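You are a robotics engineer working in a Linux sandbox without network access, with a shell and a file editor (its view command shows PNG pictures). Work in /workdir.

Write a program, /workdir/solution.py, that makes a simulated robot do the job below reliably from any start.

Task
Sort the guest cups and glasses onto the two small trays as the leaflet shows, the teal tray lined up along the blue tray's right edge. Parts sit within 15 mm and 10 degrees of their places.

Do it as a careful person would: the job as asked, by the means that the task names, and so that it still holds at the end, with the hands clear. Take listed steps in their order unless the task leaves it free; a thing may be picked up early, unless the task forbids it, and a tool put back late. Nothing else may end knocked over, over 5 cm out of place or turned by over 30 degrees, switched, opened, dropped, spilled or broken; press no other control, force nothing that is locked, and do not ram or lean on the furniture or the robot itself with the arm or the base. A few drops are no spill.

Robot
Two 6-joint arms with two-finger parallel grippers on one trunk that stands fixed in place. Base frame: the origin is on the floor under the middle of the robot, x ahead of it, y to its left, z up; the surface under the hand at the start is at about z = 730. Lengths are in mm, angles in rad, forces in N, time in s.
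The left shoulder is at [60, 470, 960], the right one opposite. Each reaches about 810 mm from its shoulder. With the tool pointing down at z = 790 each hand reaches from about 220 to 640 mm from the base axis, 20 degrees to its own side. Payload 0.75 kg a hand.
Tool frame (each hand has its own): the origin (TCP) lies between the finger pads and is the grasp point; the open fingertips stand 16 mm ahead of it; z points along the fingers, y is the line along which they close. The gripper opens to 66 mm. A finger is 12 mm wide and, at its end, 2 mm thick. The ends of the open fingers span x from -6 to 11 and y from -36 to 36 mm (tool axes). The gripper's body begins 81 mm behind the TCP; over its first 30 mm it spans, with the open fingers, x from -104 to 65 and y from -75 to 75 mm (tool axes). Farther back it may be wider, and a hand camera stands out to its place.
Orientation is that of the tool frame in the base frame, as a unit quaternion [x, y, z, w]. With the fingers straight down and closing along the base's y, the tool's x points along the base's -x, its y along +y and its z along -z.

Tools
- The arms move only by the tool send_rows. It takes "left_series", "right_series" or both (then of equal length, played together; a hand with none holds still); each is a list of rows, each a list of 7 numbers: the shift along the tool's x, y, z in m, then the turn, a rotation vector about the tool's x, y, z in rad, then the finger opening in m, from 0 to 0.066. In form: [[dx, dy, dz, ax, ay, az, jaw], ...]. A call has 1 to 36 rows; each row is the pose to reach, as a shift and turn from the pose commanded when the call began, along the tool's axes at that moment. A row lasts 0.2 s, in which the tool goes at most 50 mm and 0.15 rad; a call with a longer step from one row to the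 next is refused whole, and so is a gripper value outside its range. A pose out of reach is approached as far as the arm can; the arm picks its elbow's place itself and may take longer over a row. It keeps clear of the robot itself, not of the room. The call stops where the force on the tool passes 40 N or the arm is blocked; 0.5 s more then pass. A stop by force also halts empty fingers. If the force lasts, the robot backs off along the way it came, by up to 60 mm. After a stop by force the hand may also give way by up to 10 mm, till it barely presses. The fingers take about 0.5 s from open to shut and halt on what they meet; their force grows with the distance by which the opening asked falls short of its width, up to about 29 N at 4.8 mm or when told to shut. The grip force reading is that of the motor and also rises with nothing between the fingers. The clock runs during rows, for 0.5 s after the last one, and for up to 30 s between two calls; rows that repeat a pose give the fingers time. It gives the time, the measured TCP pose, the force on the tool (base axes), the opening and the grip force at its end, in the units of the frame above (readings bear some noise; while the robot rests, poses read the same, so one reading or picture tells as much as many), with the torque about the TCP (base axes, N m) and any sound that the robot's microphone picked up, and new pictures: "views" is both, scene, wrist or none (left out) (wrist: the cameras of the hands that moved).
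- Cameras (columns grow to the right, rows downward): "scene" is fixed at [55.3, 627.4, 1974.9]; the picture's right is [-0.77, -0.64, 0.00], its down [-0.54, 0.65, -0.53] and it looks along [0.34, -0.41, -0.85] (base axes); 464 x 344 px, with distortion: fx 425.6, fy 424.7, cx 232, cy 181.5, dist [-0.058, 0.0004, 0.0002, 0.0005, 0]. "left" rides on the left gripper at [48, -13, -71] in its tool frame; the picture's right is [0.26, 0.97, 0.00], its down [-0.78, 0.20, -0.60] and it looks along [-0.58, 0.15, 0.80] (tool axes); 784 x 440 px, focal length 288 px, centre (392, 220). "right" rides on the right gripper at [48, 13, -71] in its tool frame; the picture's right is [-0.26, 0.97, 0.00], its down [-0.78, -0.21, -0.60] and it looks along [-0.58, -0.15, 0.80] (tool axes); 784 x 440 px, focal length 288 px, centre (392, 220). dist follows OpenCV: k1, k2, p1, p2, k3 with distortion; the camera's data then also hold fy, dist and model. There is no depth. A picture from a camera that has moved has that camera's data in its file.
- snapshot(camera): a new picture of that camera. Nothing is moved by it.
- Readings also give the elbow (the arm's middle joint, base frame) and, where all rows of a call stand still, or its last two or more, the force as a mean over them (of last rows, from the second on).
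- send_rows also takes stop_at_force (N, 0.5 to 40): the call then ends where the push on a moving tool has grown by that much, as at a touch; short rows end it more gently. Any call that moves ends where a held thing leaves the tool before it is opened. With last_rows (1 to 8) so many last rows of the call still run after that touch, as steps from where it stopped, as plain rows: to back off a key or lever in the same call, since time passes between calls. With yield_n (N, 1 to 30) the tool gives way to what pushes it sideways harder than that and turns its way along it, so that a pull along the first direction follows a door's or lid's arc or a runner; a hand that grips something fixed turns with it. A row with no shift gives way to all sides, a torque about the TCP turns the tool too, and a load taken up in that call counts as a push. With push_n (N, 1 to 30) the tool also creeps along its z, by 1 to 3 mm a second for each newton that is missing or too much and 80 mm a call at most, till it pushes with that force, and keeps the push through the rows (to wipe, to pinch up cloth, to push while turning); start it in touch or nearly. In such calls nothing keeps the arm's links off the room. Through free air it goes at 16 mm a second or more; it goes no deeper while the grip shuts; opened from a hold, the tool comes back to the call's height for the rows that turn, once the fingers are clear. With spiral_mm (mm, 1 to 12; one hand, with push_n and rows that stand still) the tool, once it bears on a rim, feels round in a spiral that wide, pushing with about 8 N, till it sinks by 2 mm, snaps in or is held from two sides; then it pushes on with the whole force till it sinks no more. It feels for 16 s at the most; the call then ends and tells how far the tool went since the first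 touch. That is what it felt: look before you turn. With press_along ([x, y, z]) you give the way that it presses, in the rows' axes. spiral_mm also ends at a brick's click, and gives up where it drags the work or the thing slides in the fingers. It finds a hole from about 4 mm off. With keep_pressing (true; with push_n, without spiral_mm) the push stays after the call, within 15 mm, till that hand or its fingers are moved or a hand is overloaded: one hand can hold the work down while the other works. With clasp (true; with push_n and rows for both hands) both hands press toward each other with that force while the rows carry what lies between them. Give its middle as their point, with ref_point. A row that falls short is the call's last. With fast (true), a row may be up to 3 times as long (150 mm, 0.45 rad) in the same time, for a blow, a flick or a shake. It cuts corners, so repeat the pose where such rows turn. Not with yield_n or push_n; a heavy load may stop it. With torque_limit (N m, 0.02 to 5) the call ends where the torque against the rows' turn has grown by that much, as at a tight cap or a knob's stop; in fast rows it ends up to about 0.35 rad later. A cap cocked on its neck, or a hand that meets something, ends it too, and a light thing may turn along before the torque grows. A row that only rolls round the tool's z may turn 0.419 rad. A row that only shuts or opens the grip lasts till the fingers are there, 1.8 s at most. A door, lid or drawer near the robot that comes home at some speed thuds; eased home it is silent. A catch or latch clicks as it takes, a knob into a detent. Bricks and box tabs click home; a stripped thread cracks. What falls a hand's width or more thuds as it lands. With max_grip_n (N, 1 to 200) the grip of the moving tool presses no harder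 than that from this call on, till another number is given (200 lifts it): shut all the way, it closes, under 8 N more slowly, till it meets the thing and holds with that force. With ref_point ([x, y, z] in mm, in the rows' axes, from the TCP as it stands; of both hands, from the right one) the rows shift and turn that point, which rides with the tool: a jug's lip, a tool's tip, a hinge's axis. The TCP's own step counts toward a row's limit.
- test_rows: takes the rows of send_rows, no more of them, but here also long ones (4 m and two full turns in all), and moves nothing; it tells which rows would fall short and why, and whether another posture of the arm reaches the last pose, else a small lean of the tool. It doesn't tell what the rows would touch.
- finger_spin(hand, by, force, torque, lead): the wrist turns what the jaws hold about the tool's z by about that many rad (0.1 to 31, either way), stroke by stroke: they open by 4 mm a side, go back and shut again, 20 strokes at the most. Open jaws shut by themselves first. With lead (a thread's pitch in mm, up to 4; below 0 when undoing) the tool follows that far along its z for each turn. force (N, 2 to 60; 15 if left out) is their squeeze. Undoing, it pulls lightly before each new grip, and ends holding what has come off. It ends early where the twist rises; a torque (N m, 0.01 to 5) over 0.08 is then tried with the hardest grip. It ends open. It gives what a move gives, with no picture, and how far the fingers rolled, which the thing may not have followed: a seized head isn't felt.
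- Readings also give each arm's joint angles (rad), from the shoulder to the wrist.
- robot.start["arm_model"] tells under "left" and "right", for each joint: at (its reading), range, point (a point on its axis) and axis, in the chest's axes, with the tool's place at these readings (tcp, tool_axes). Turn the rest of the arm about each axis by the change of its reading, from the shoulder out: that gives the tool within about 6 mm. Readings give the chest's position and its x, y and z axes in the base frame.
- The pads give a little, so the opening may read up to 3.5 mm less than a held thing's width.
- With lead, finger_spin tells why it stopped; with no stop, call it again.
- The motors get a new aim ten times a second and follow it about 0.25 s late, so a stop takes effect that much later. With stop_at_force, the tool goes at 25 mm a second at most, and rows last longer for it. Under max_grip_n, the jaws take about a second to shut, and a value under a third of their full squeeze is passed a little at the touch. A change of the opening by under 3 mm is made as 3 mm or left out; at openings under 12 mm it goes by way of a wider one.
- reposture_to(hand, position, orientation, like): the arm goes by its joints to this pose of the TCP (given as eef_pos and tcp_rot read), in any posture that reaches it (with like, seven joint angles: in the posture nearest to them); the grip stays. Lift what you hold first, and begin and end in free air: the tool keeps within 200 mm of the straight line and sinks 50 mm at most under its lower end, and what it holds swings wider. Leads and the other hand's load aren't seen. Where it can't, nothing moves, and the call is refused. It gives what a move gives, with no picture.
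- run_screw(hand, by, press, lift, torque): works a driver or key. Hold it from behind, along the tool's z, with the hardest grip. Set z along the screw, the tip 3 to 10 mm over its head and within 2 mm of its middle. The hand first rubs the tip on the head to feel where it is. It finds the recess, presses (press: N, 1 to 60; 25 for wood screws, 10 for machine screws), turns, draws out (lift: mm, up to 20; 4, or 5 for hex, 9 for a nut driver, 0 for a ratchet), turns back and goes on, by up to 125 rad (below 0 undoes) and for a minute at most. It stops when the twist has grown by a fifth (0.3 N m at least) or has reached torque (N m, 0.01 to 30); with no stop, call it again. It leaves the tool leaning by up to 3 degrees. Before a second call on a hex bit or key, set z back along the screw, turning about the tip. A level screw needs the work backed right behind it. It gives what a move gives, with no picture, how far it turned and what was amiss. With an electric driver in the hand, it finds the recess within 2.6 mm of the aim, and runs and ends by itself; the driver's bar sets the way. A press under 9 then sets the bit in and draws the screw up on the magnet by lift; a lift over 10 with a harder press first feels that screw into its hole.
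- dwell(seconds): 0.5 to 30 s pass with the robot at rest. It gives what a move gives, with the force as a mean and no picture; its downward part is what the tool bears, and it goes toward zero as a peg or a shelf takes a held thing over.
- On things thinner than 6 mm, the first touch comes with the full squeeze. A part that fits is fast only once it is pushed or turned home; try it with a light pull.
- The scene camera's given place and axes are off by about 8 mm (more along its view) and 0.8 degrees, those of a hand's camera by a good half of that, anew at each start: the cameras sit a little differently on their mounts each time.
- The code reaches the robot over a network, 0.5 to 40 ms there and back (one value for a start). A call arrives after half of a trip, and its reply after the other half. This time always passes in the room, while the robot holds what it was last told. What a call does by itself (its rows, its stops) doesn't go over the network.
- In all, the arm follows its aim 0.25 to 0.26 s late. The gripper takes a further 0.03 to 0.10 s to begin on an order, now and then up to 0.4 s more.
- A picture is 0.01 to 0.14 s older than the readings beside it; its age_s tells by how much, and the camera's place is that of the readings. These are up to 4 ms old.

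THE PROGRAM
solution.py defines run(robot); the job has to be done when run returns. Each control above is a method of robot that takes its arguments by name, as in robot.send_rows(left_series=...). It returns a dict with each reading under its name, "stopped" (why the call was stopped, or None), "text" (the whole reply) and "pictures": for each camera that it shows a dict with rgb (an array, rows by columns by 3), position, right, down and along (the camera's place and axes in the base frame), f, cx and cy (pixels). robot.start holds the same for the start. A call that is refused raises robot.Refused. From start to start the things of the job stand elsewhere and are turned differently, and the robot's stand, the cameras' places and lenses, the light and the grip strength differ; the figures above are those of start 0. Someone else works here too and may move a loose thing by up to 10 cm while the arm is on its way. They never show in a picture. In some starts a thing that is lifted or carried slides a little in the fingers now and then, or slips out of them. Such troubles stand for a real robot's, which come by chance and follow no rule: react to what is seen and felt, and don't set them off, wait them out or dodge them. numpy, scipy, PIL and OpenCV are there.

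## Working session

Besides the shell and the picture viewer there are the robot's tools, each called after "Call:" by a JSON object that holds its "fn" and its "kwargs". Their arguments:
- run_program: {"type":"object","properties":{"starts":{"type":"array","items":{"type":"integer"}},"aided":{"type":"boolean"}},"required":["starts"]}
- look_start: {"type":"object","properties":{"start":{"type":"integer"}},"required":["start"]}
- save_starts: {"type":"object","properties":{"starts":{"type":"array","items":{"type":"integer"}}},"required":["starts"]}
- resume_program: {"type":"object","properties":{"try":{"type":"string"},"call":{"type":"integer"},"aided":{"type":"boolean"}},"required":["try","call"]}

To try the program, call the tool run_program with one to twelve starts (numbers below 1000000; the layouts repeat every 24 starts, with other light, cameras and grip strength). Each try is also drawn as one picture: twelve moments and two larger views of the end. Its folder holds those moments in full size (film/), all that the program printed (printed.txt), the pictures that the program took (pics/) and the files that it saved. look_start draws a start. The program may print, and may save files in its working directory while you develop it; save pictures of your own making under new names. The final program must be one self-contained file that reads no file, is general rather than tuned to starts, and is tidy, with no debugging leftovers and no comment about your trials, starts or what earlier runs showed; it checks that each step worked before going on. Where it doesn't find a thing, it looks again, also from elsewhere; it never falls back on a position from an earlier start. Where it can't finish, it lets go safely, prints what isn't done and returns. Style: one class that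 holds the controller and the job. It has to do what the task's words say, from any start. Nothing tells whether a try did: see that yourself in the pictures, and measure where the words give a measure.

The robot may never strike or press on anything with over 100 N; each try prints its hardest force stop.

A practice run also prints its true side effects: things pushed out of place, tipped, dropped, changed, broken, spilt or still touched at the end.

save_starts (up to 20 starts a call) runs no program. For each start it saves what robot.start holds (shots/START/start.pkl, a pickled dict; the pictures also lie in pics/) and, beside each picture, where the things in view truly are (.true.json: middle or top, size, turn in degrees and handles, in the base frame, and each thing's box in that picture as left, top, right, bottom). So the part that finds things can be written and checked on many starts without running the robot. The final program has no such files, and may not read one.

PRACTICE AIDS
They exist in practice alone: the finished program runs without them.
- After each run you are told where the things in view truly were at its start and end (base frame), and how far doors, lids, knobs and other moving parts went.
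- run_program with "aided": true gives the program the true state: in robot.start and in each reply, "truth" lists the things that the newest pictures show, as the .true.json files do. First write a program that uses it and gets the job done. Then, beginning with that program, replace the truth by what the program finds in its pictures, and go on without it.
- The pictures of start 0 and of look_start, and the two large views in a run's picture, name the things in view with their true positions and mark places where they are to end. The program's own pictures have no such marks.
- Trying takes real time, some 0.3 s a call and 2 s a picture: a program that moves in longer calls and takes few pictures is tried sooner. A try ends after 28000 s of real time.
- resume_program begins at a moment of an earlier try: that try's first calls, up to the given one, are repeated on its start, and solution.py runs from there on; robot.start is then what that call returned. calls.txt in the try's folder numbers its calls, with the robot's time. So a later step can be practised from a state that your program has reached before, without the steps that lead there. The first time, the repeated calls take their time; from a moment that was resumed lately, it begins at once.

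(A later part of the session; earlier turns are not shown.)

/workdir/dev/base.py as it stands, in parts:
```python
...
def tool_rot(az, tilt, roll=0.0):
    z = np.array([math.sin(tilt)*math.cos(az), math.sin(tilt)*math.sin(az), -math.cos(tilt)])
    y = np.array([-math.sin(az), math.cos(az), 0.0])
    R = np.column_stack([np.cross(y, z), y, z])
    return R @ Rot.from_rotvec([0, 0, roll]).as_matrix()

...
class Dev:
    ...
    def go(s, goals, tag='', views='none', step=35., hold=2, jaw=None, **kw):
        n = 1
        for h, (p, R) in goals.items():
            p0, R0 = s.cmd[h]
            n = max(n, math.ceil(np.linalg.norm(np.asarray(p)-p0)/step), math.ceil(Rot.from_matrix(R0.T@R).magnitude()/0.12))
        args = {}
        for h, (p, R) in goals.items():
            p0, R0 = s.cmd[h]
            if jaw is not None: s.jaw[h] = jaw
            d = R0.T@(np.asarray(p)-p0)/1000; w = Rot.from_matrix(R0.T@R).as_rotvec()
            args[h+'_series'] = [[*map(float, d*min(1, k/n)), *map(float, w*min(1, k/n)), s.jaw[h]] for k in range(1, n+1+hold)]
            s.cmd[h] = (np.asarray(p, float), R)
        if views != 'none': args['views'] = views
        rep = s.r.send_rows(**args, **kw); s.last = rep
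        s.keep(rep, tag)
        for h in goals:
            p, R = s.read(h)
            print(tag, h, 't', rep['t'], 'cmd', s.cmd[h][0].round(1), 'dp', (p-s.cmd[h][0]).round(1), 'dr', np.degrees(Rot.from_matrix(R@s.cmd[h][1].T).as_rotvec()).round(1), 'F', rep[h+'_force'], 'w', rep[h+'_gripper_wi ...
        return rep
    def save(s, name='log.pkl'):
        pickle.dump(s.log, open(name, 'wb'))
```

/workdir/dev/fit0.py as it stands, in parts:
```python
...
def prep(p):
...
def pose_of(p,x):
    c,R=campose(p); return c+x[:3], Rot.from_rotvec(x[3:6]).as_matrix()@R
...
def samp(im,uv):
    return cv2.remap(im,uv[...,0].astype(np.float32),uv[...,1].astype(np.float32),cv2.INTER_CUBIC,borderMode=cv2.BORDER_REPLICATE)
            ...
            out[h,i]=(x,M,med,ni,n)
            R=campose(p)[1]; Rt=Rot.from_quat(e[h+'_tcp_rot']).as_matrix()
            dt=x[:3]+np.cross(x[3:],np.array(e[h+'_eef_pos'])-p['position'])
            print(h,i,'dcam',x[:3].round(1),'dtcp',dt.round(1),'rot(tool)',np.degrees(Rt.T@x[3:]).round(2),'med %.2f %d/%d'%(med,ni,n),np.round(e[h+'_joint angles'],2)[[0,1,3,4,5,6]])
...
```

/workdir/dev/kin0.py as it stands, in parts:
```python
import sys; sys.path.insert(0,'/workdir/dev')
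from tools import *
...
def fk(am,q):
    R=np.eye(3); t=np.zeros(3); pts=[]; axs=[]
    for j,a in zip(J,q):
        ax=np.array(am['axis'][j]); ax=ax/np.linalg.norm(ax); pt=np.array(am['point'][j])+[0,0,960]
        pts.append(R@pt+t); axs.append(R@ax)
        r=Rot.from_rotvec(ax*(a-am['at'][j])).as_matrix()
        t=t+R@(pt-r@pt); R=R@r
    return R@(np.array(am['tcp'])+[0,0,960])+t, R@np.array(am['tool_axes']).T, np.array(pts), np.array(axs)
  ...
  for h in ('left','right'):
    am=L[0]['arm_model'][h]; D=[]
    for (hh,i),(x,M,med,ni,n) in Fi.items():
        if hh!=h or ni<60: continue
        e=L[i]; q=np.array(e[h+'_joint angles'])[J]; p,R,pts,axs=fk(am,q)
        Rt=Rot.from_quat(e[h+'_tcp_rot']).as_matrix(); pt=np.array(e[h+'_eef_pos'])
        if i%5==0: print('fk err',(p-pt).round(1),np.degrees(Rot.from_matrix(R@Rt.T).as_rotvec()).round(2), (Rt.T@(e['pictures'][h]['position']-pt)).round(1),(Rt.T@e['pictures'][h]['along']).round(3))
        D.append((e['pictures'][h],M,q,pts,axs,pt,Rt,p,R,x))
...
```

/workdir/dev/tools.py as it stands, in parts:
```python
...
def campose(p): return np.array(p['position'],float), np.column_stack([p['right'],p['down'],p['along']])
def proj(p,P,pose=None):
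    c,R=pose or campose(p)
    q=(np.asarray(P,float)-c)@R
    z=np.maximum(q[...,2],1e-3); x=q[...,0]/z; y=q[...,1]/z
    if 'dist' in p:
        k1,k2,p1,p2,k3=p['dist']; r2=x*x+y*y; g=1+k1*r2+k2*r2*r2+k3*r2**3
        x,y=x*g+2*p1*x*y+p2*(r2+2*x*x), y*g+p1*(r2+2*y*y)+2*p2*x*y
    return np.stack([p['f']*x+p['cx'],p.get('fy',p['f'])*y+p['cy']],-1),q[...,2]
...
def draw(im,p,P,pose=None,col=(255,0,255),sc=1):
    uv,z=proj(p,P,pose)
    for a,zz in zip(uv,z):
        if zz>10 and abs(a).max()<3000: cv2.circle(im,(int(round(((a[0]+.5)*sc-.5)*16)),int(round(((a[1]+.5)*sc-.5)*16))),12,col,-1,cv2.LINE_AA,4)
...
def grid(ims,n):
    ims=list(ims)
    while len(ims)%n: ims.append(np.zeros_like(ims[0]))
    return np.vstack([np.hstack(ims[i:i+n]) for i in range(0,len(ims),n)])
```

View /workdir/v/a.png

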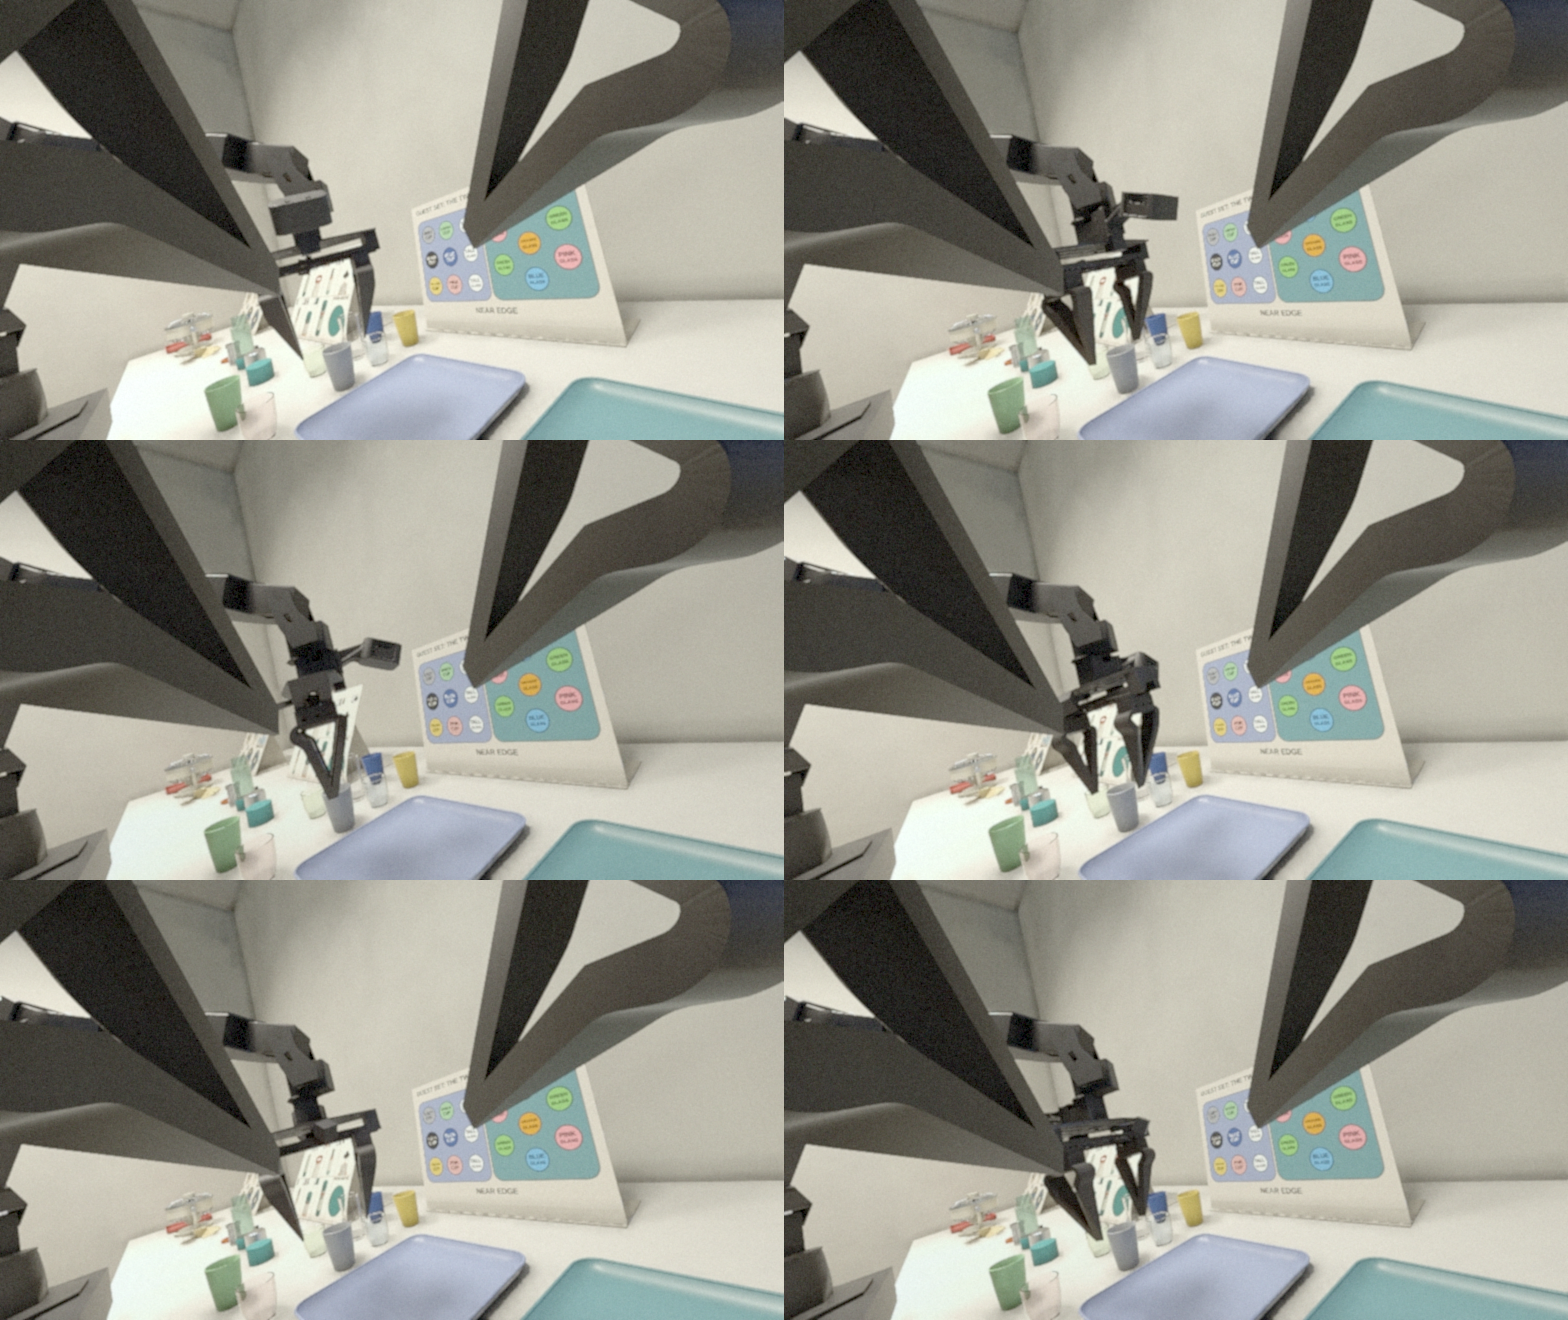

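```bash
cd /workdir; cat > dev/g1.py <<'EOF'
import sys; sys.path.insert(0,'/workdir/dev')
from tools import *
from kin0 import fk,J
from fit0 import *
L=pickle.load(open('runs/005_start0/log.pkl','rb')); am=L[0]['arm_model']
TH={'left':np.r_[np.radians([-1.22,-1.1,1.17,4.29,-2.91,1.79]),6.7,-.4,1.2,np.radians([-.35,.04,-.08])],'right':np.r_[np.radians([-1.16,-.57,.47,3.74,-1.07,-1.17]),5.6,-5.6,-.6,np.radians([.32,-.04,-.08])]}
def tool(e,h):
    q=np.array(e[h+'_joint angles'])[J]; return fk(am[h],q+TH[h][:6])[:2], fk(am[h],q)[:2]
ims=[]
for tag,plane,off in (('s-30','y',None),('s-30','y',0),('s60','x',0)):
    i=[k for k,e in enumerate(L) if e['tag']==tag][0]; pic=L[i]['pictures']['right']; e=L[i-1]
    (p2,R2),(p,R)=tool(e,'right'); c,Rc=campose(pic); th=TH['right']
    pose=(p2+R2@R.T@(c-p)+R2@th[6:9], R2@Rot.from_rotvec(th[9:12]).as_matrix()@R.T@Rc)
    (pl,Rl),_=tool(e,'left'); cam=Rl.T@(pose[0]-pl); print(cam)
    u,v=np.meshgrid(np.arange(-120,100,.35),np.arange(-190,30,.35))
    if off is None: off=np.sign(cam[1])*38
    P=np.stack([u,np.full_like(u,off),v],-1) if plane=='y' else np.stack([np.full_like(u,off),u,v],-1)
    uv,_=proj(pic,P@Rl.T+pl,pose)
    im=(np.power(samp(pic['rgb'],uv)[...,::-1]/255.,.6)*255).astype(np.uint8).copy()
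    for g in range(-120,100,20): x=int((g+120)/.35); cv2.line(im,(x,0),(x,999),(0,0,255) if g==0 else (255,160,0),1); cv2.putText(im,str(g),(x+2,12),0,.4,(0,0,255))
    for g in range(-180,30,20): y=int((g+190)/.35); cv2.line(im,(0,y),(999,y),(0,0,255) if g==0 else (255,160,0),1); cv2.putText(im,str(g),(2,y-2),0,.4,(0,0,255))
    ims.append(im)
cv2.imwrite('v/a.png',np.hstack(ims))
EOF
python3 dev/g1.py
```

```text
[ 2.11850912e-01 -3.34691662e+02 -4.16516587e+01]
[ 2.11850912e-01 -3.34691662e+02 -4.16516587e+01]
[335.53230595   0.84260784 -42.69482297]
```

View /workdir/v/a.png

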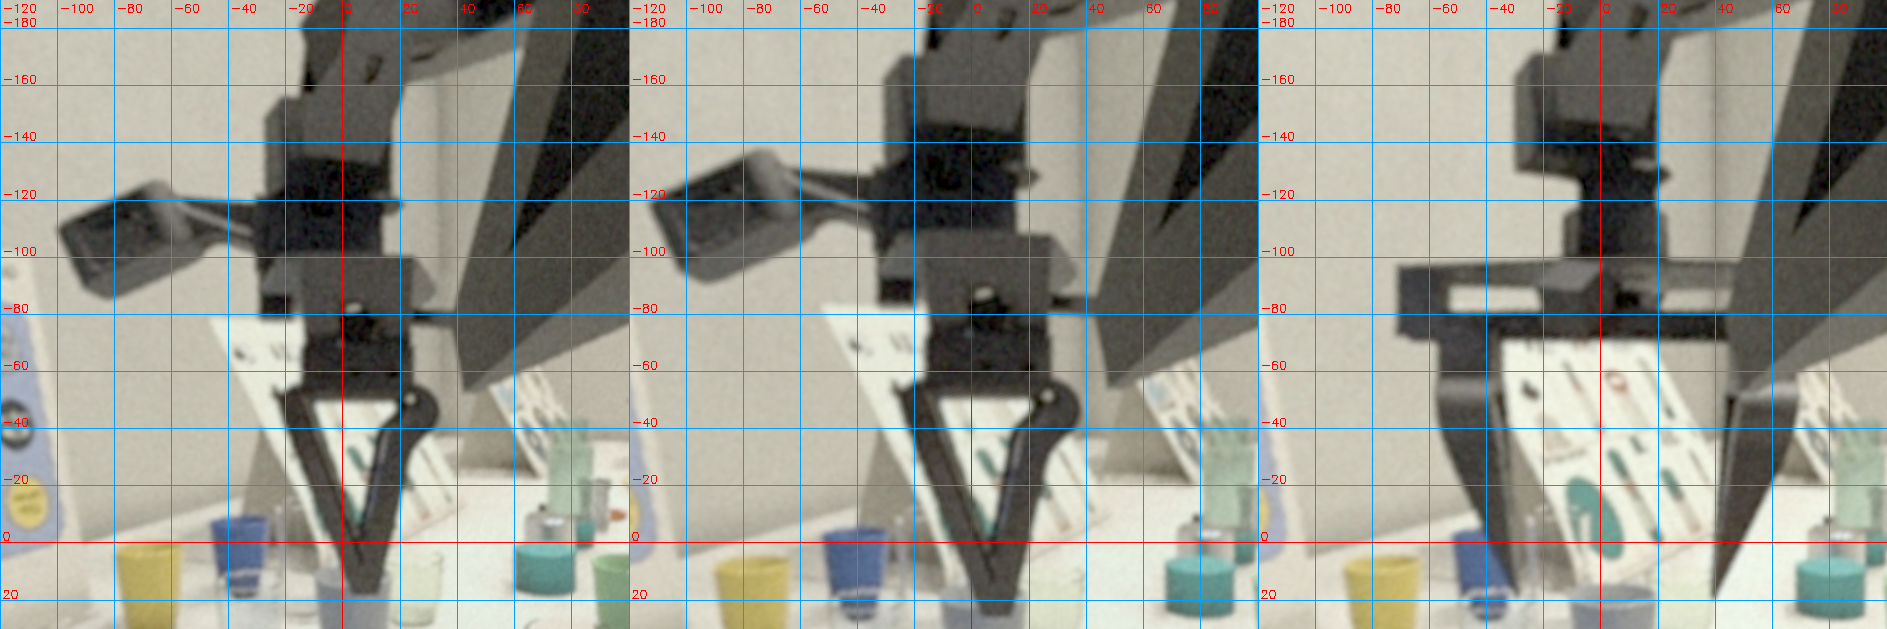

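```bash
cd /workdir
cat > dev/l1.py <<'EOF'
import sys; sys.path.insert(0,'/workdir/dev')
from fit0 import *
L=pickle.load(open('runs/004_start0/log.pkl','rb')); Fi=pickle.load(open('runs/004_start0/fit.pkl','rb'))
V=[]
for (h,i),(x,M,med,ni,n) in Fi.items():
    if i>17: continue
    p=L[i]['pictures'][h]; im,F,fing=prep(p); V.append((p,pose_of(p,x),F,fing))
def frame(th):
    R=Rot.from_euler('zy',[0,0]).as_matrix()
    R=Rot.from_rotvec([0,0,th[1]]).as_matrix()@Rot.from_rotvec([0,th[2],0]).as_matrix()
    return np.array([th[0],0,860.]),R@[0,-1,0],R@[0,0,-1]
def ortho(th,s,blur=0):
    o,eu,ev=frame(th); u,v=np.meshgrid(np.arange(-230,230,s),np.arange(-150,130,s)); P=o+u[...,None]*eu+v[...,None]*ev
    A=[];Wt=[]
    for p,pose,F,fing in V:
        uv,z=proj(p,P,pose); m=cv2.remap((~fing).astype(np.float32),uv[...,0].astype(np.float32),uv[...,1].astype(np.float32),cv2.INTER_LINEAR)*(z>30)
        A.append(samp(F,uv)); Wt.append((m>.99)*(300/z)**4)
    return np.array(A),np.array(Wt)
def cost(th):
    A,W=ortho(th,3.); W=(W>0)*1.; A=A[...,:2]; m=(A*W[...,None]).sum(0)/(W.sum(0)[...,None]+1e-9)
    return (((A-m)**2).sum(-1)*W)[:,10:75,15:-15].sum()/W[:,10:75,15:-15].sum()
from scipy.optimize import minimize
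best=min(([x,a,t] for x in (780,810,840,870) for a in (-.1,0,.1) for t in (.2,.35)),key=cost)
th=minimize(lambda a:cost(a*[100,1,1]),np.array(best)/[100,1,1],method='Nelder-Mead',options=dict(xatol=1e-3,fatol=1e-6,maxfev=200)).x*[100,1,1]; print(th,np.degrees(th[1:]))
A,W=ortho(th,.3); m=(A*W[...,None]).sum(0)/(W.sum(0)[...,None]+1e-9); np.save('v/leaf.npy',m)
rgb=np.exp(np.stack([m[...,1]+m[...,2],m[...,2],m[...,0]+m[...,2]],-1))*220
cv2.imwrite('v/a.png',np.clip(rgb,0,255).astype(np.uint8))
EOF
time python3 dev/l1.py
```

```text
[ 7.96498552e+02 -1.52658939e-02  1.74001468e-01] [-0.87467129  9.96954973]
real	0m13.100s
user	0m11.875s
sys	0m2.077s
```

View /workdir/v/a.png

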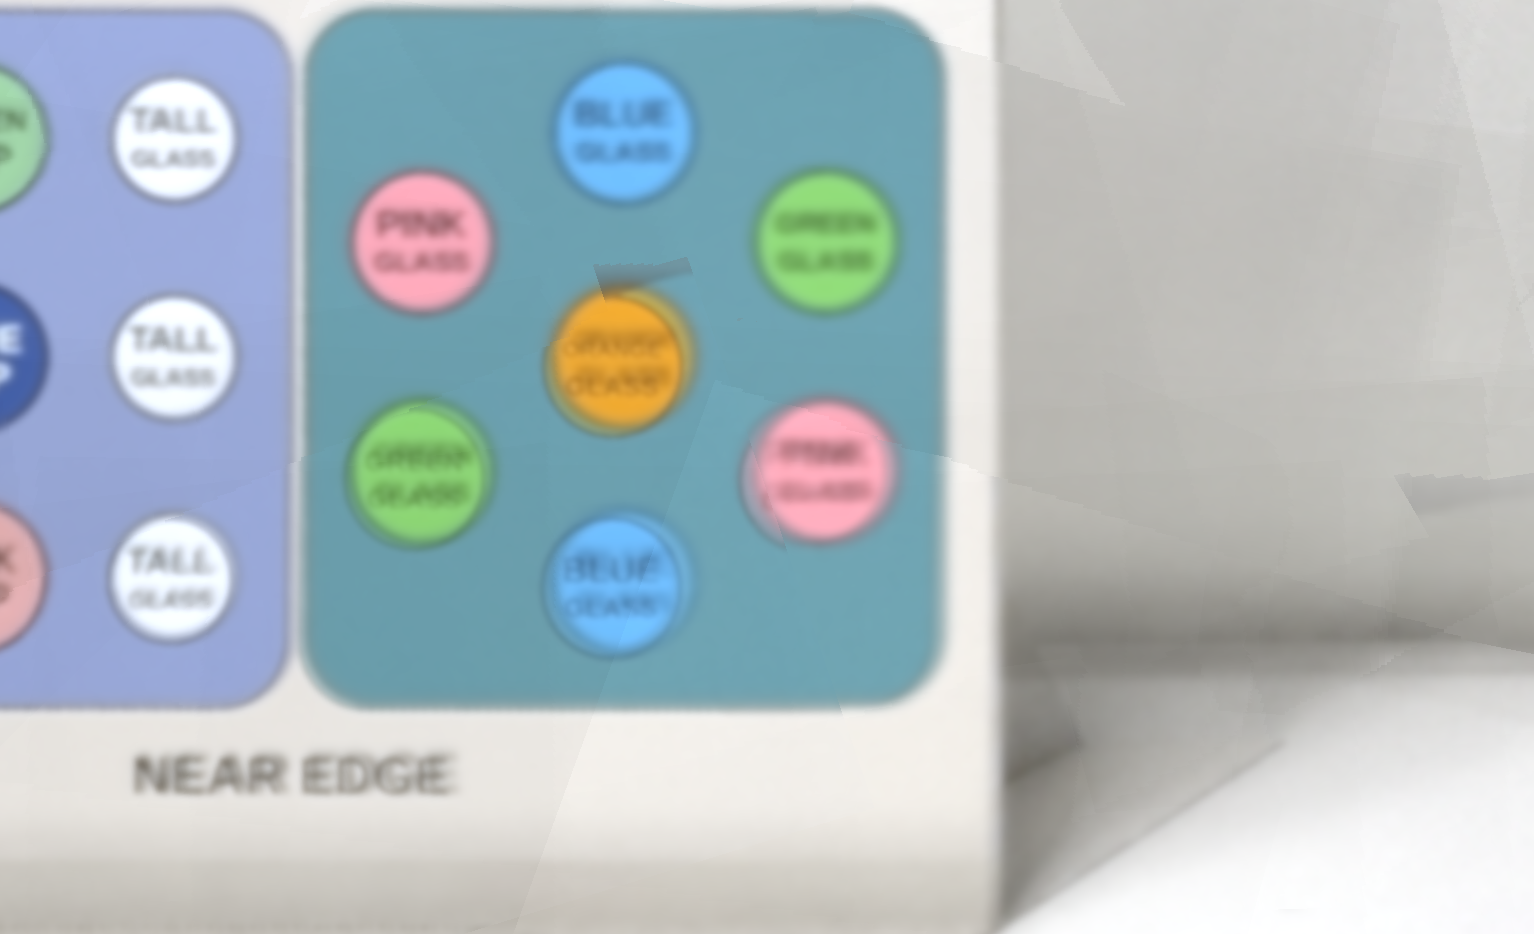

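```bash
cd /workdir; sed -i 's/np.array(\[th\[0\],0,860.\])/np.array([th[0],140,900.])/; s/np.arange(-150,130,s)/np.arange(-170,150,s)/; s/\[:,10:75,15:-15\]/[:,18:88,15:-15]/g; s/for x in (780,810,840,870)/for x in (790,805,820)/; s/for t in (.2,.35)/for t in (.2,.26)/;s/ortho(th,.3)/ortho(th,.4)/' dev/l1.py; python3 dev/l1.py; cat > dev/l2.py <<'EOF'
import numpy as np,cv2
m=np.load('/workdir/v/leaf.npy').astype(np.float32)
for nm,col in (('blue',(-.08,.24)),('teal',(-.41,.1))):
    d=np.hypot(m[...,0]-col[0],m[...,1]-col[1]); k=((d<(0.09 if nm=='blue' else .16))&(m[...,2]>-1)).astype(np.uint8)
    k=cv2.morphologyEx(k,cv2.MORPH_OPEN,np.ones((3,3)))
    cs,hi=cv2.findContours(k,cv2.RETR_CCOMP,cv2.CHAIN_APPROX_NONE); b=int(np.argmax([cv2.contourArea(c) for c in cs]))
    c=cs[b][:,0]; x,y,w,h=cv2.boundingRect(c)
    xs=c[(c[:,1]>y+.2*h)&(c[:,1]<y+.8*h),0]; ys=c[(c[:,0]>x+.2*w)&(c[:,0]<x+.8*w),1]
    x0,x1,y0,y1=np.median(xs[xs<x+w/2])-1.5,np.median(xs[xs>x+w/2])+1.5,np.median(ys[ys<y+h/2])-1.5,np.median(ys[ys>y+h/2])+1.5
    print(nm,x0,x1,y0,y1,'scale',235/(x1-x0),255/(y1-y0),'cx',(x0+x1)/2)
    for c,hh in zip(cs,hi[0]):
        if hh[3]==b and cv2.contourArea(c)>2000:
            (u,v),(a,bb),_=cv2.fitEllipse(c); print('   fwd %.1f left %.1f d %.1f'%(-(v-(y0+y1)/2)*255/(y1-y0),-(u-(x0+x1)/2)*235/(x1-x0),(a+bb)/2*255/(y1-y0)))
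EOF
python3 dev/l2.py
```

```text
[ 8.05331146e+02 -1.15785239e-02  1.75248455e-01] [-0.66340055 10.04099683]
blue 89.5 567.5 160.5 679.5 scale 0.4916317991631799 0.4913294797687861 cx 328.5
   fwd -80.3 left -74.0 d 47.4
   fwd -80.2 left 74.5 d 59.3
   fwd -79.9 left 0.1 d 59.1
   fwd 0.5 left -74.7 d 47.3
   fwd -0.1 left 74.4 d 54.3
   fwd 0.6 left -0.1 d 56.9
   fwd 81.0 left -74.9 d 47.1
   fwd 80.3 left 74.2 d 54.5
   fwd 81.0 left -0.6 d 58.9
teal 582.5 1053.5 160.5 677.5 scale 0.4989384288747346 0.4932301740812379 cx 818.0
   fwd -83.6 left 2.7 d 47.8
   fwd -42.6 left 76.4 d 56.9
   fwd -42.2 left -73.9 d 61.1
   fwd 0.1 left 1.1 d 60.4
   fwd 42.8 left -75.6 d 56.5
   fwd 42.8 left 75.5 d 58.4
   fwd 83.4 left 0.0 d 50.7
```

View /workdir/v/a.png

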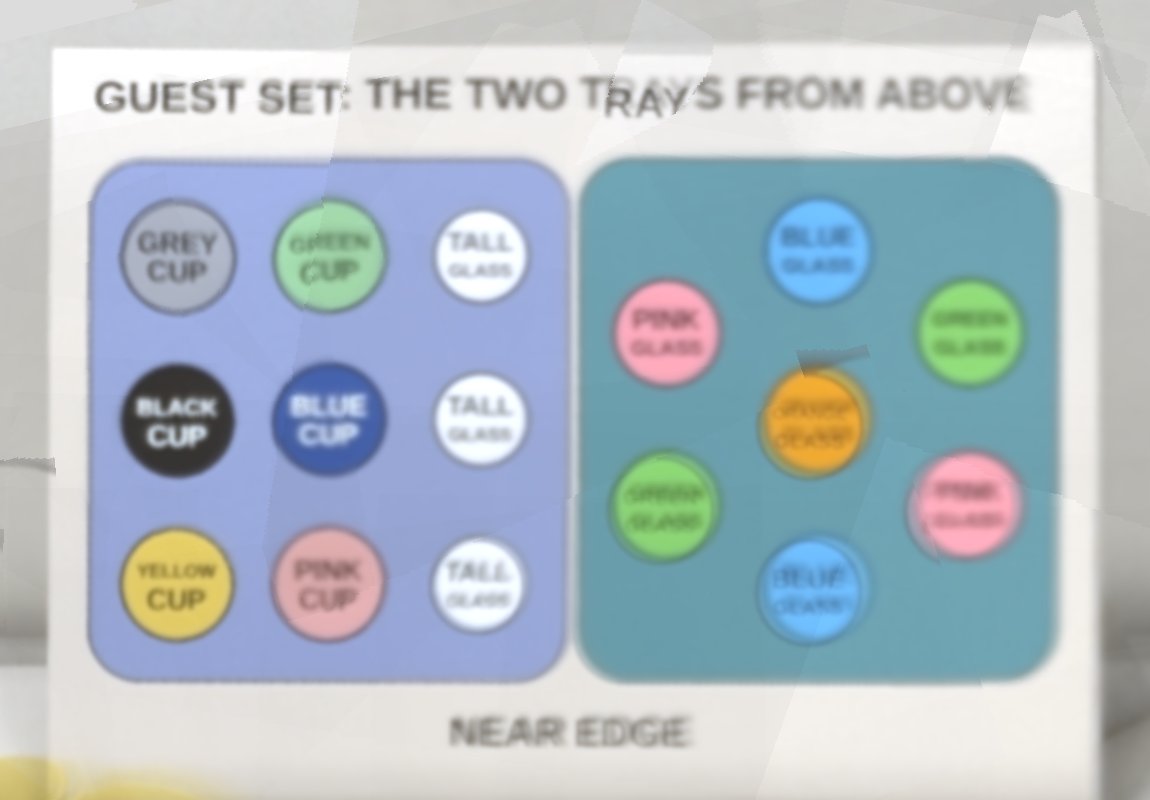

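```bash
cd /workdir
cat > dev/f1.py <<'EOF'
import sys; sys.path.insert(0,'/workdir/dev')
from fit0 import *
from scipy.ndimage import gaussian_filter1d as gf
from scipy.sparse import lil_matrix
def nominal(h):
    s=1 if h=='left' else -1
    al=np.array([-.577,.153*s,.802]); al/=np.linalg.norm(al); r=np.array([.256*s,.967,0]); r-=al*(al@r); r/=np.linalg.norm(r)
    return np.array([48.,-13*s,-71]),np.column_stack([r,np.cross(al,r),al])
D=[]; ids={}; G={'left':[],'right':[]}
for i in range(24):
    s=pickle.load(open(f'shots/{i}/start.pkl','rb'))
    for h in ('left','right'):
        p=s['pictures'][h]; Rt=Rot.from_quat(s[h+'_tcp_rot']).as_matrix(); c,R=campose(p)
        G[h].append(np.r_[Rt.T@(c-s[h+'_eef_pos']),(Rt.T@R).T.ravel()])
        ids[i,h]=len(ids); D.append((ids[i,h],h,p,s[h+'_gripper_width']))
np.set_printoptions(suppress=True,linewidth=200)
for h in G: print(h,np.mean(G[h],0).round(4),np.std(G[h],0).round(3))
NOM={h:(np.mean(G[h],0)[:3],Rot.from_matrix(np.mean(G[h],0)[3:].reshape(3,3).T).as_matrix()) for h in G}
L=pickle.load(open('runs/005_start0/log.pkl','rb'))
for e in L:
    if e['tag'] in('jaw50','jaw33','jaw16'):
        for h in ('left','right'): D+=[(ids[0,h],h,e['pictures'][h],e[h+'_gripper_width'])]*3
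# lines: endpoints (x, y beyond half opening, z)
E0=np.array([[[-2,0,15],[-21,3,-35]],[[7,2,15],[16,17,-22]],[[-1,0,16],[6,0.5,16]]],float)
E=E0.copy(); X=np.zeros((len(ids),6))
def pts(E,w):
    out=[];Dr=[]
    for sg in (-1,1):
        for k,n in enumerate((14,14,4)):
            a=np.linspace(.05,.95,n)[:,None]; P=E[k,0]*(1-a)+E[k,1]*a; P=(P+[0,w/2,0])*[1,sg,1]; out.append(P); Dr.append(np.tile((E[k,1]-E[k,0])*[1,sg,1],(n,1)))
    return np.vstack(out),np.vstack(Dr)
def cam(h,x): return NOM[h][0]+x[:3],Rot.from_rotvec(x[3:]).as_matrix()@NOM[h][1]
for K in (30,20,10,5,3,3):
    M=[]
    for id_,h,p,w in D:
        P,Dr=pts(E,w); pose=cam(h,X[id_]); uv,_=proj(p,P,pose); t=proj(p,P+Dr*.01,pose)[0]-uv; t/=np.linalg.norm(t,axis=1,keepdims=True); n=np.c_[t[:,1],-t[:,0]]
        ctr=proj(p,np.c_[np.full(len(P),3),np.sign(P[:,1])*(w/2+5),np.full(len(P),-5)],pose)[0]; n*=np.sign(((uv-ctr)*n).sum(1))[:,None]
        s=np.arange(-K-4,K+4.01,.5); pr=samp(p['rgb'].astype(np.float32),uv[:,None]+n[:,None]*s[None,:,None]).max(2)
        r=gf(np.clip(pr,40,255),2,axis=1,order=1)[:,8:-8]; s=s[8:-8]; j=np.clip(r.argmax(1),1,len(s)-2); i=np.arange(len(j)); a,b,c=r[i,j-1],r[i,j],r[i,j+1]
        off=s[j]+.25*(a-c)/np.minimum(a-2*b+c,-1e-6); ok=(b>7)&(b>=a)&(b>=c)&(uv[:,1]<430)&(uv[:,0]>10)&(uv[:,0]<770)
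        M.append((ok,(uv+n*off[:,None]),n))
    def res(v):
        E=v[:18].reshape(3,2,3); X=v[18:].reshape(-1,6); out=[]
        for (id_,h,p,w),(ok,U,n) in zip(D,M): out.append((((proj(p,pts(E,w)[0],cam(h,X[id_]))[0]-U)*n).sum(1))[ok])
        return np.concatenate(out+[(X/[3,3,3,.006,.006,.006]).ravel()*.3,((E-E0)/np.array([[[9,9,.1]]*2]*2+[[[.1,9,9]]*2])).ravel()*.3])
    v=np.r_[E.ravel(),X.ravel()]
    for it in range(3):
        r0=res(v); Jm=np.zeros((len(r0),len(v))); own=np.concatenate([np.full(m[0].sum(),d[0]) for d,m in zip(D,M)]+[np.repeat(np.arange(len(ids)),6),np.full(18,-1)])
        for k in range(18): d=v.copy(); d[k]+=1e-4; Jm[:,k]=(res(d)-r0)/1e-4
        for k in range(6):
            d=v.copy(); d[18+k::6]+=1e-6; g=(res(d)-r0)/1e-6; m=own>=0; Jm[np.nonzero(m)[0],18+own[m]*6+k]=g[m]
        w=1/(1+(r0/(K/4))**2); w[-(18+X.size):]=1
        v-=np.linalg.solve((Jm.T*w)@Jm,(Jm.T*w)@r0)
    E=v[:18].reshape(3,2,3); X=v[18:].reshape(-1,6); print(K,np.median(abs(r0)),np.percentile(abs(r0),90))
print(E.round(2)); print(X[0::2].mean(0).round(3),X[1::2].mean(0).round(3)); print(X[:,:3].std(0),np.degrees(X[:,3:].std(0)),abs(X[:,:3]).max(0)); print(X[:2,:3].round(1),np.degrees(X[:2,3:]).round(2))
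ims=[]
for k in (0,5,len(D)-7,len(D)-10):
    id_,h,p,w=D[k]; im=np.ascontiguousarray(p['rgb'][...,::-1]); draw(im,p,pts(E,w)[0],cam(h,X[id_])); ims.append(im)
cv2.imwrite('v/a.png',grid(ims,2))
EOF
time python3 dev/f1.py
```

```text
left [ 48.3066 -12.7033 -69.7169   0.2565   0.9665   0.0003  -0.7754   0.2059  -0.597   -0.5771   0.1529   0.8022] [0.883 0.73  0.294 0.001 0.    0.001 0.001 0.001 0.001 0.001 0.001 0.001]
right [ 48.1248  12.579  -70.4977  -0.2566   0.9665  -0.0005  -0.7756  -0.2062  -0.5966  -0.5767  -0.1527   0.8025] [0.551 0.632 0.471 0.001 0.    0.001 0.001 0.001 0.001 0.001 0.001 0.001]
30 0.2279201831124542 0.9391525753660672
20 0.1156342671866396 0.4402836824842873
10 0.09192658361390997 0.2688634482864453
5 0.08420633763285149 0.23710122742736287
3 0.0838898876059882 0.2318401108740302
3 0.08242947011952566 0.2337333066950023
[[[ -2.33   0.15  15.  ]
  [-20.72   5.29 -35.  ]]

 [[  8.14   2.76  15.  ]
  [ 15.54  18.91 -22.  ]]

 [[ -1.     0.    16.32]
  [  6.     0.09  16.51]]]
[-0.561 -1.394  0.282 -0.006  0.001 -0.001] [ 0.558  1.279 -0.294  0.003 -0.001  0.001]
[3.21606772 2.61189917 4.139326  ] [0.38355581 0.25723972 0.29129431] [ 9.23029934  5.51214724 11.69815708]
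[[ 1.5 -3.3  0.9]
 [ 2.3 -3.6  0.4]] [[-0.73  0.38 -0.4 ]
 [ 0.7   0.28 -0.08]]
real	0m4.778s
user	0m6.731s
sys	0m0.181s
```

View /workdir/v/a.png

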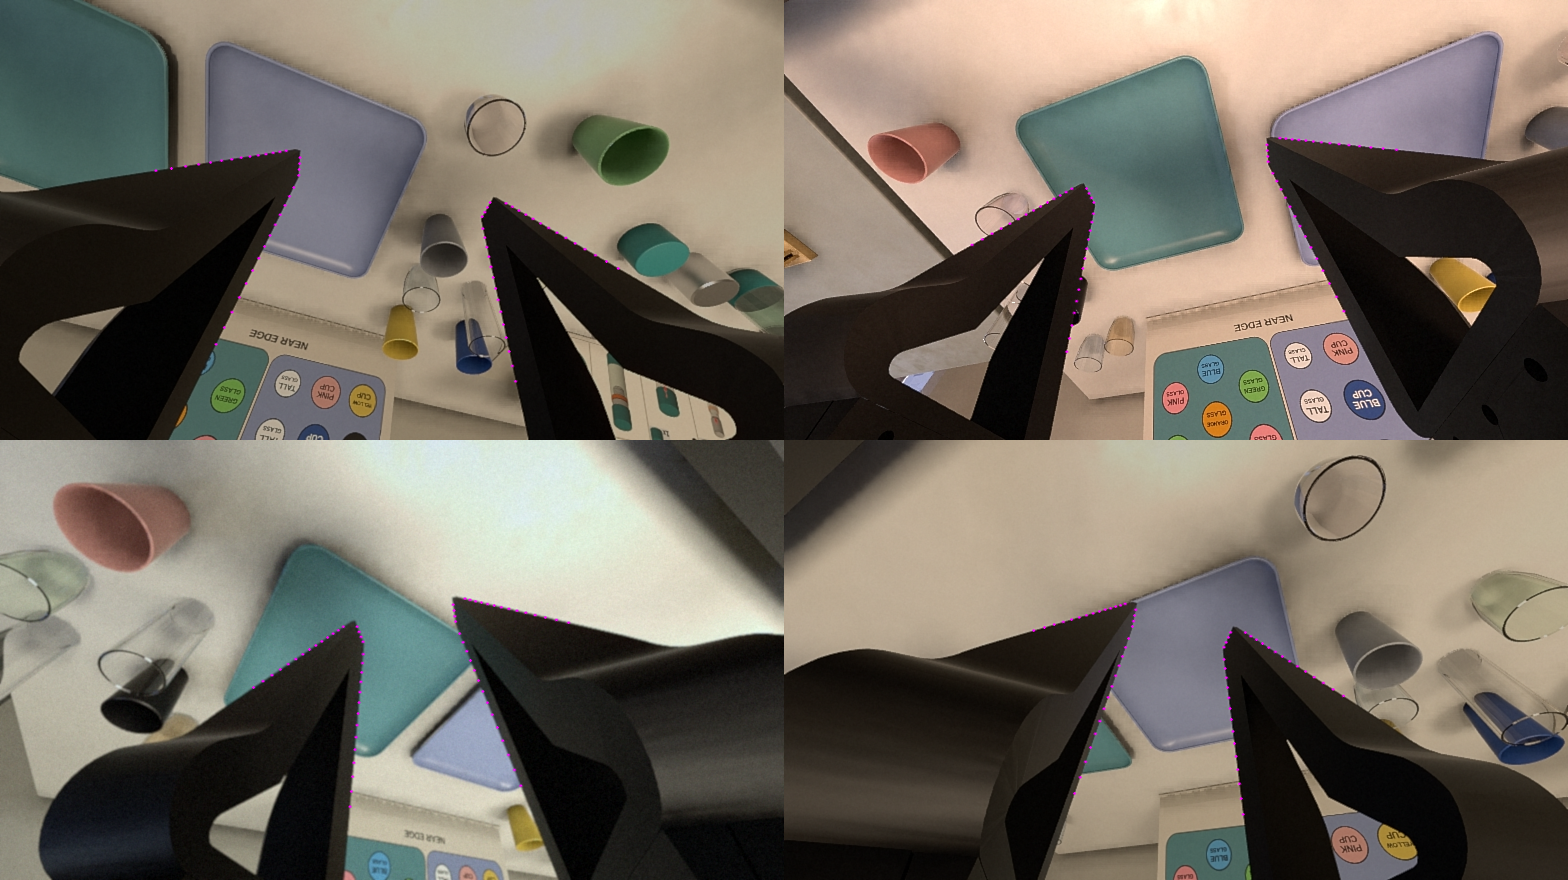

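```bash
cd /workdir
cat > dev/k2.py <<'EOF'
import sys; sys.path.insert(0,'/workdir/dev')
from kin0 import *
np.set_printoptions(suppress=True,linewidth=200)
L=pickle.load(open('runs/004_start0/log.pkl','rb'))
def ik(am,p,R,q):
    q=q.copy()
    for _ in range(6):
        p2,R2,pts,axs=fk(am,q); e=np.r_[p-p2,Rot.from_matrix(R@R2.T).as_rotvec()]
        q+=np.linalg.solve(np.vstack([np.cross(axs,p2-pts).T,axs.T]),e)
    return q
for h in ('left',):
    am=L[0]['arm_model'][h]; prev=None
    for e in L:
        q=np.array(e[h+'_joint angles'])[J]; qc=ik(am,*e['cmd'][h],q)
        if prev is not None: print(((qc-prev)*1000).round().astype(int),((q-qc)*1000).round(1))
        prev=qc
EOF
python3 dev/k2.py
```

```text
[  78  -59   23   -3   18 -705] [-7.3 11.4 -3.5 -2.   3.7  0.9]
[-114  226  -77    0 -149    0] [ 2.9 -5.6  3.9  2.   7.3 -1.1]
[-158   78  -15    0  -63  349] [  3.5  -4.1   4.8   2.7   7.9 -11. ]
[   0 -183  327    0 -493 -349] [  3.5  14.6 -12.3  -0.1   7.3   7.9]
[  91  181 -281    0  100    0] [-2.2 -6.8  9.1  1.9  1.4  0.9]
[   3   76  -73    0 -178    0] [-3.7 -4.1  3.7  2.9 15.6 -2.1]
[ -24   60  -30    0 -205    0] [ 2.7 -5.4  8.9  6.9  9.3 -6.1]
[  21 -137  103    0  383    0] [-5.2 20.2 -9.9 -2.1 -0.6 -2.1]
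[-141 -266  171    0  444 -349] [ 4.4 12.7 -5.8  7.3 -1.3  5.8]
[ 141  266 -171    0 -444  349] [-2.2 -6.8  9.1 -0.1  6.4 -4.1]
[-359 -293  208    0  434 -523] [-1.   7.5 -2.9 10.4 -0.   0.2]
[-104   98   17  192 -428    0] [ 3.9 -4.7 -4.2  9.1  9.5 -3.2]
[  64  205 -186    2 -210  174] [ -4.3  -3.3   8.9  19.    8.9 -11.4]
[  15  113 -117 -194 -189  349] [ -5.4  -5.3  14.2  32.9   5.9 -30.1]
[ -79 -318  303  192  399 -523] [-0.1 16.3 -6.2 16.1  4.5 -7.2]
[ 760  -39  -73 -363  213 1189] [-2.1 -5.7 10.9 -2.2 -1.1 -5.6]
[ 184   20  177 -218 -136  579] [ -2.6  -6.4  -7.4 -11.    3.9   6.2]
[ -384    24  -600   389   728 -1246] [ 2.2 -4.2  6.  -0.   0.8  3.9]
[-154 -166  229  -28  110 -160] [  1.6  13.9 -10.8   3.7   2.2   1.5]
[  86  256 -182  -38 -409  548] [-4.3 -9.6 12.   0.9  3.2 -3.6]
```

```bash
cd /workdir
cat > dev/e3.py <<'EOF'
def run(robot):
    sys.stdout=open('out.txt','w')
    d = Dev(robot)
    P = [(310,190,1000,0,-45),(430,170,1020,0,-10),(290,370,1000,0,-5),(460,400,1000,0,0),(590,390,960,12,-5),(670,330,915,35,-13),(560,140,915,40,-33),(470,220,930,15,10),(310,130,910,10,-20)]
    for i,(x,y,z,t,a) in enumerate(P):
        g = {h:(np.array([x,y*sg,z],float), tool_rot(sg*math.radians(a), math.radians(t))) for h,sg in (('left',1),('right',-1))}
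        d.go(g, f'p{i}', views='both' if i in (0,8) else 'wrist')
    d.save(); sys.stdout.flush()
EOF
cat dev/base.py dev/e3.py > solution.py
```

```text
(no output)
```

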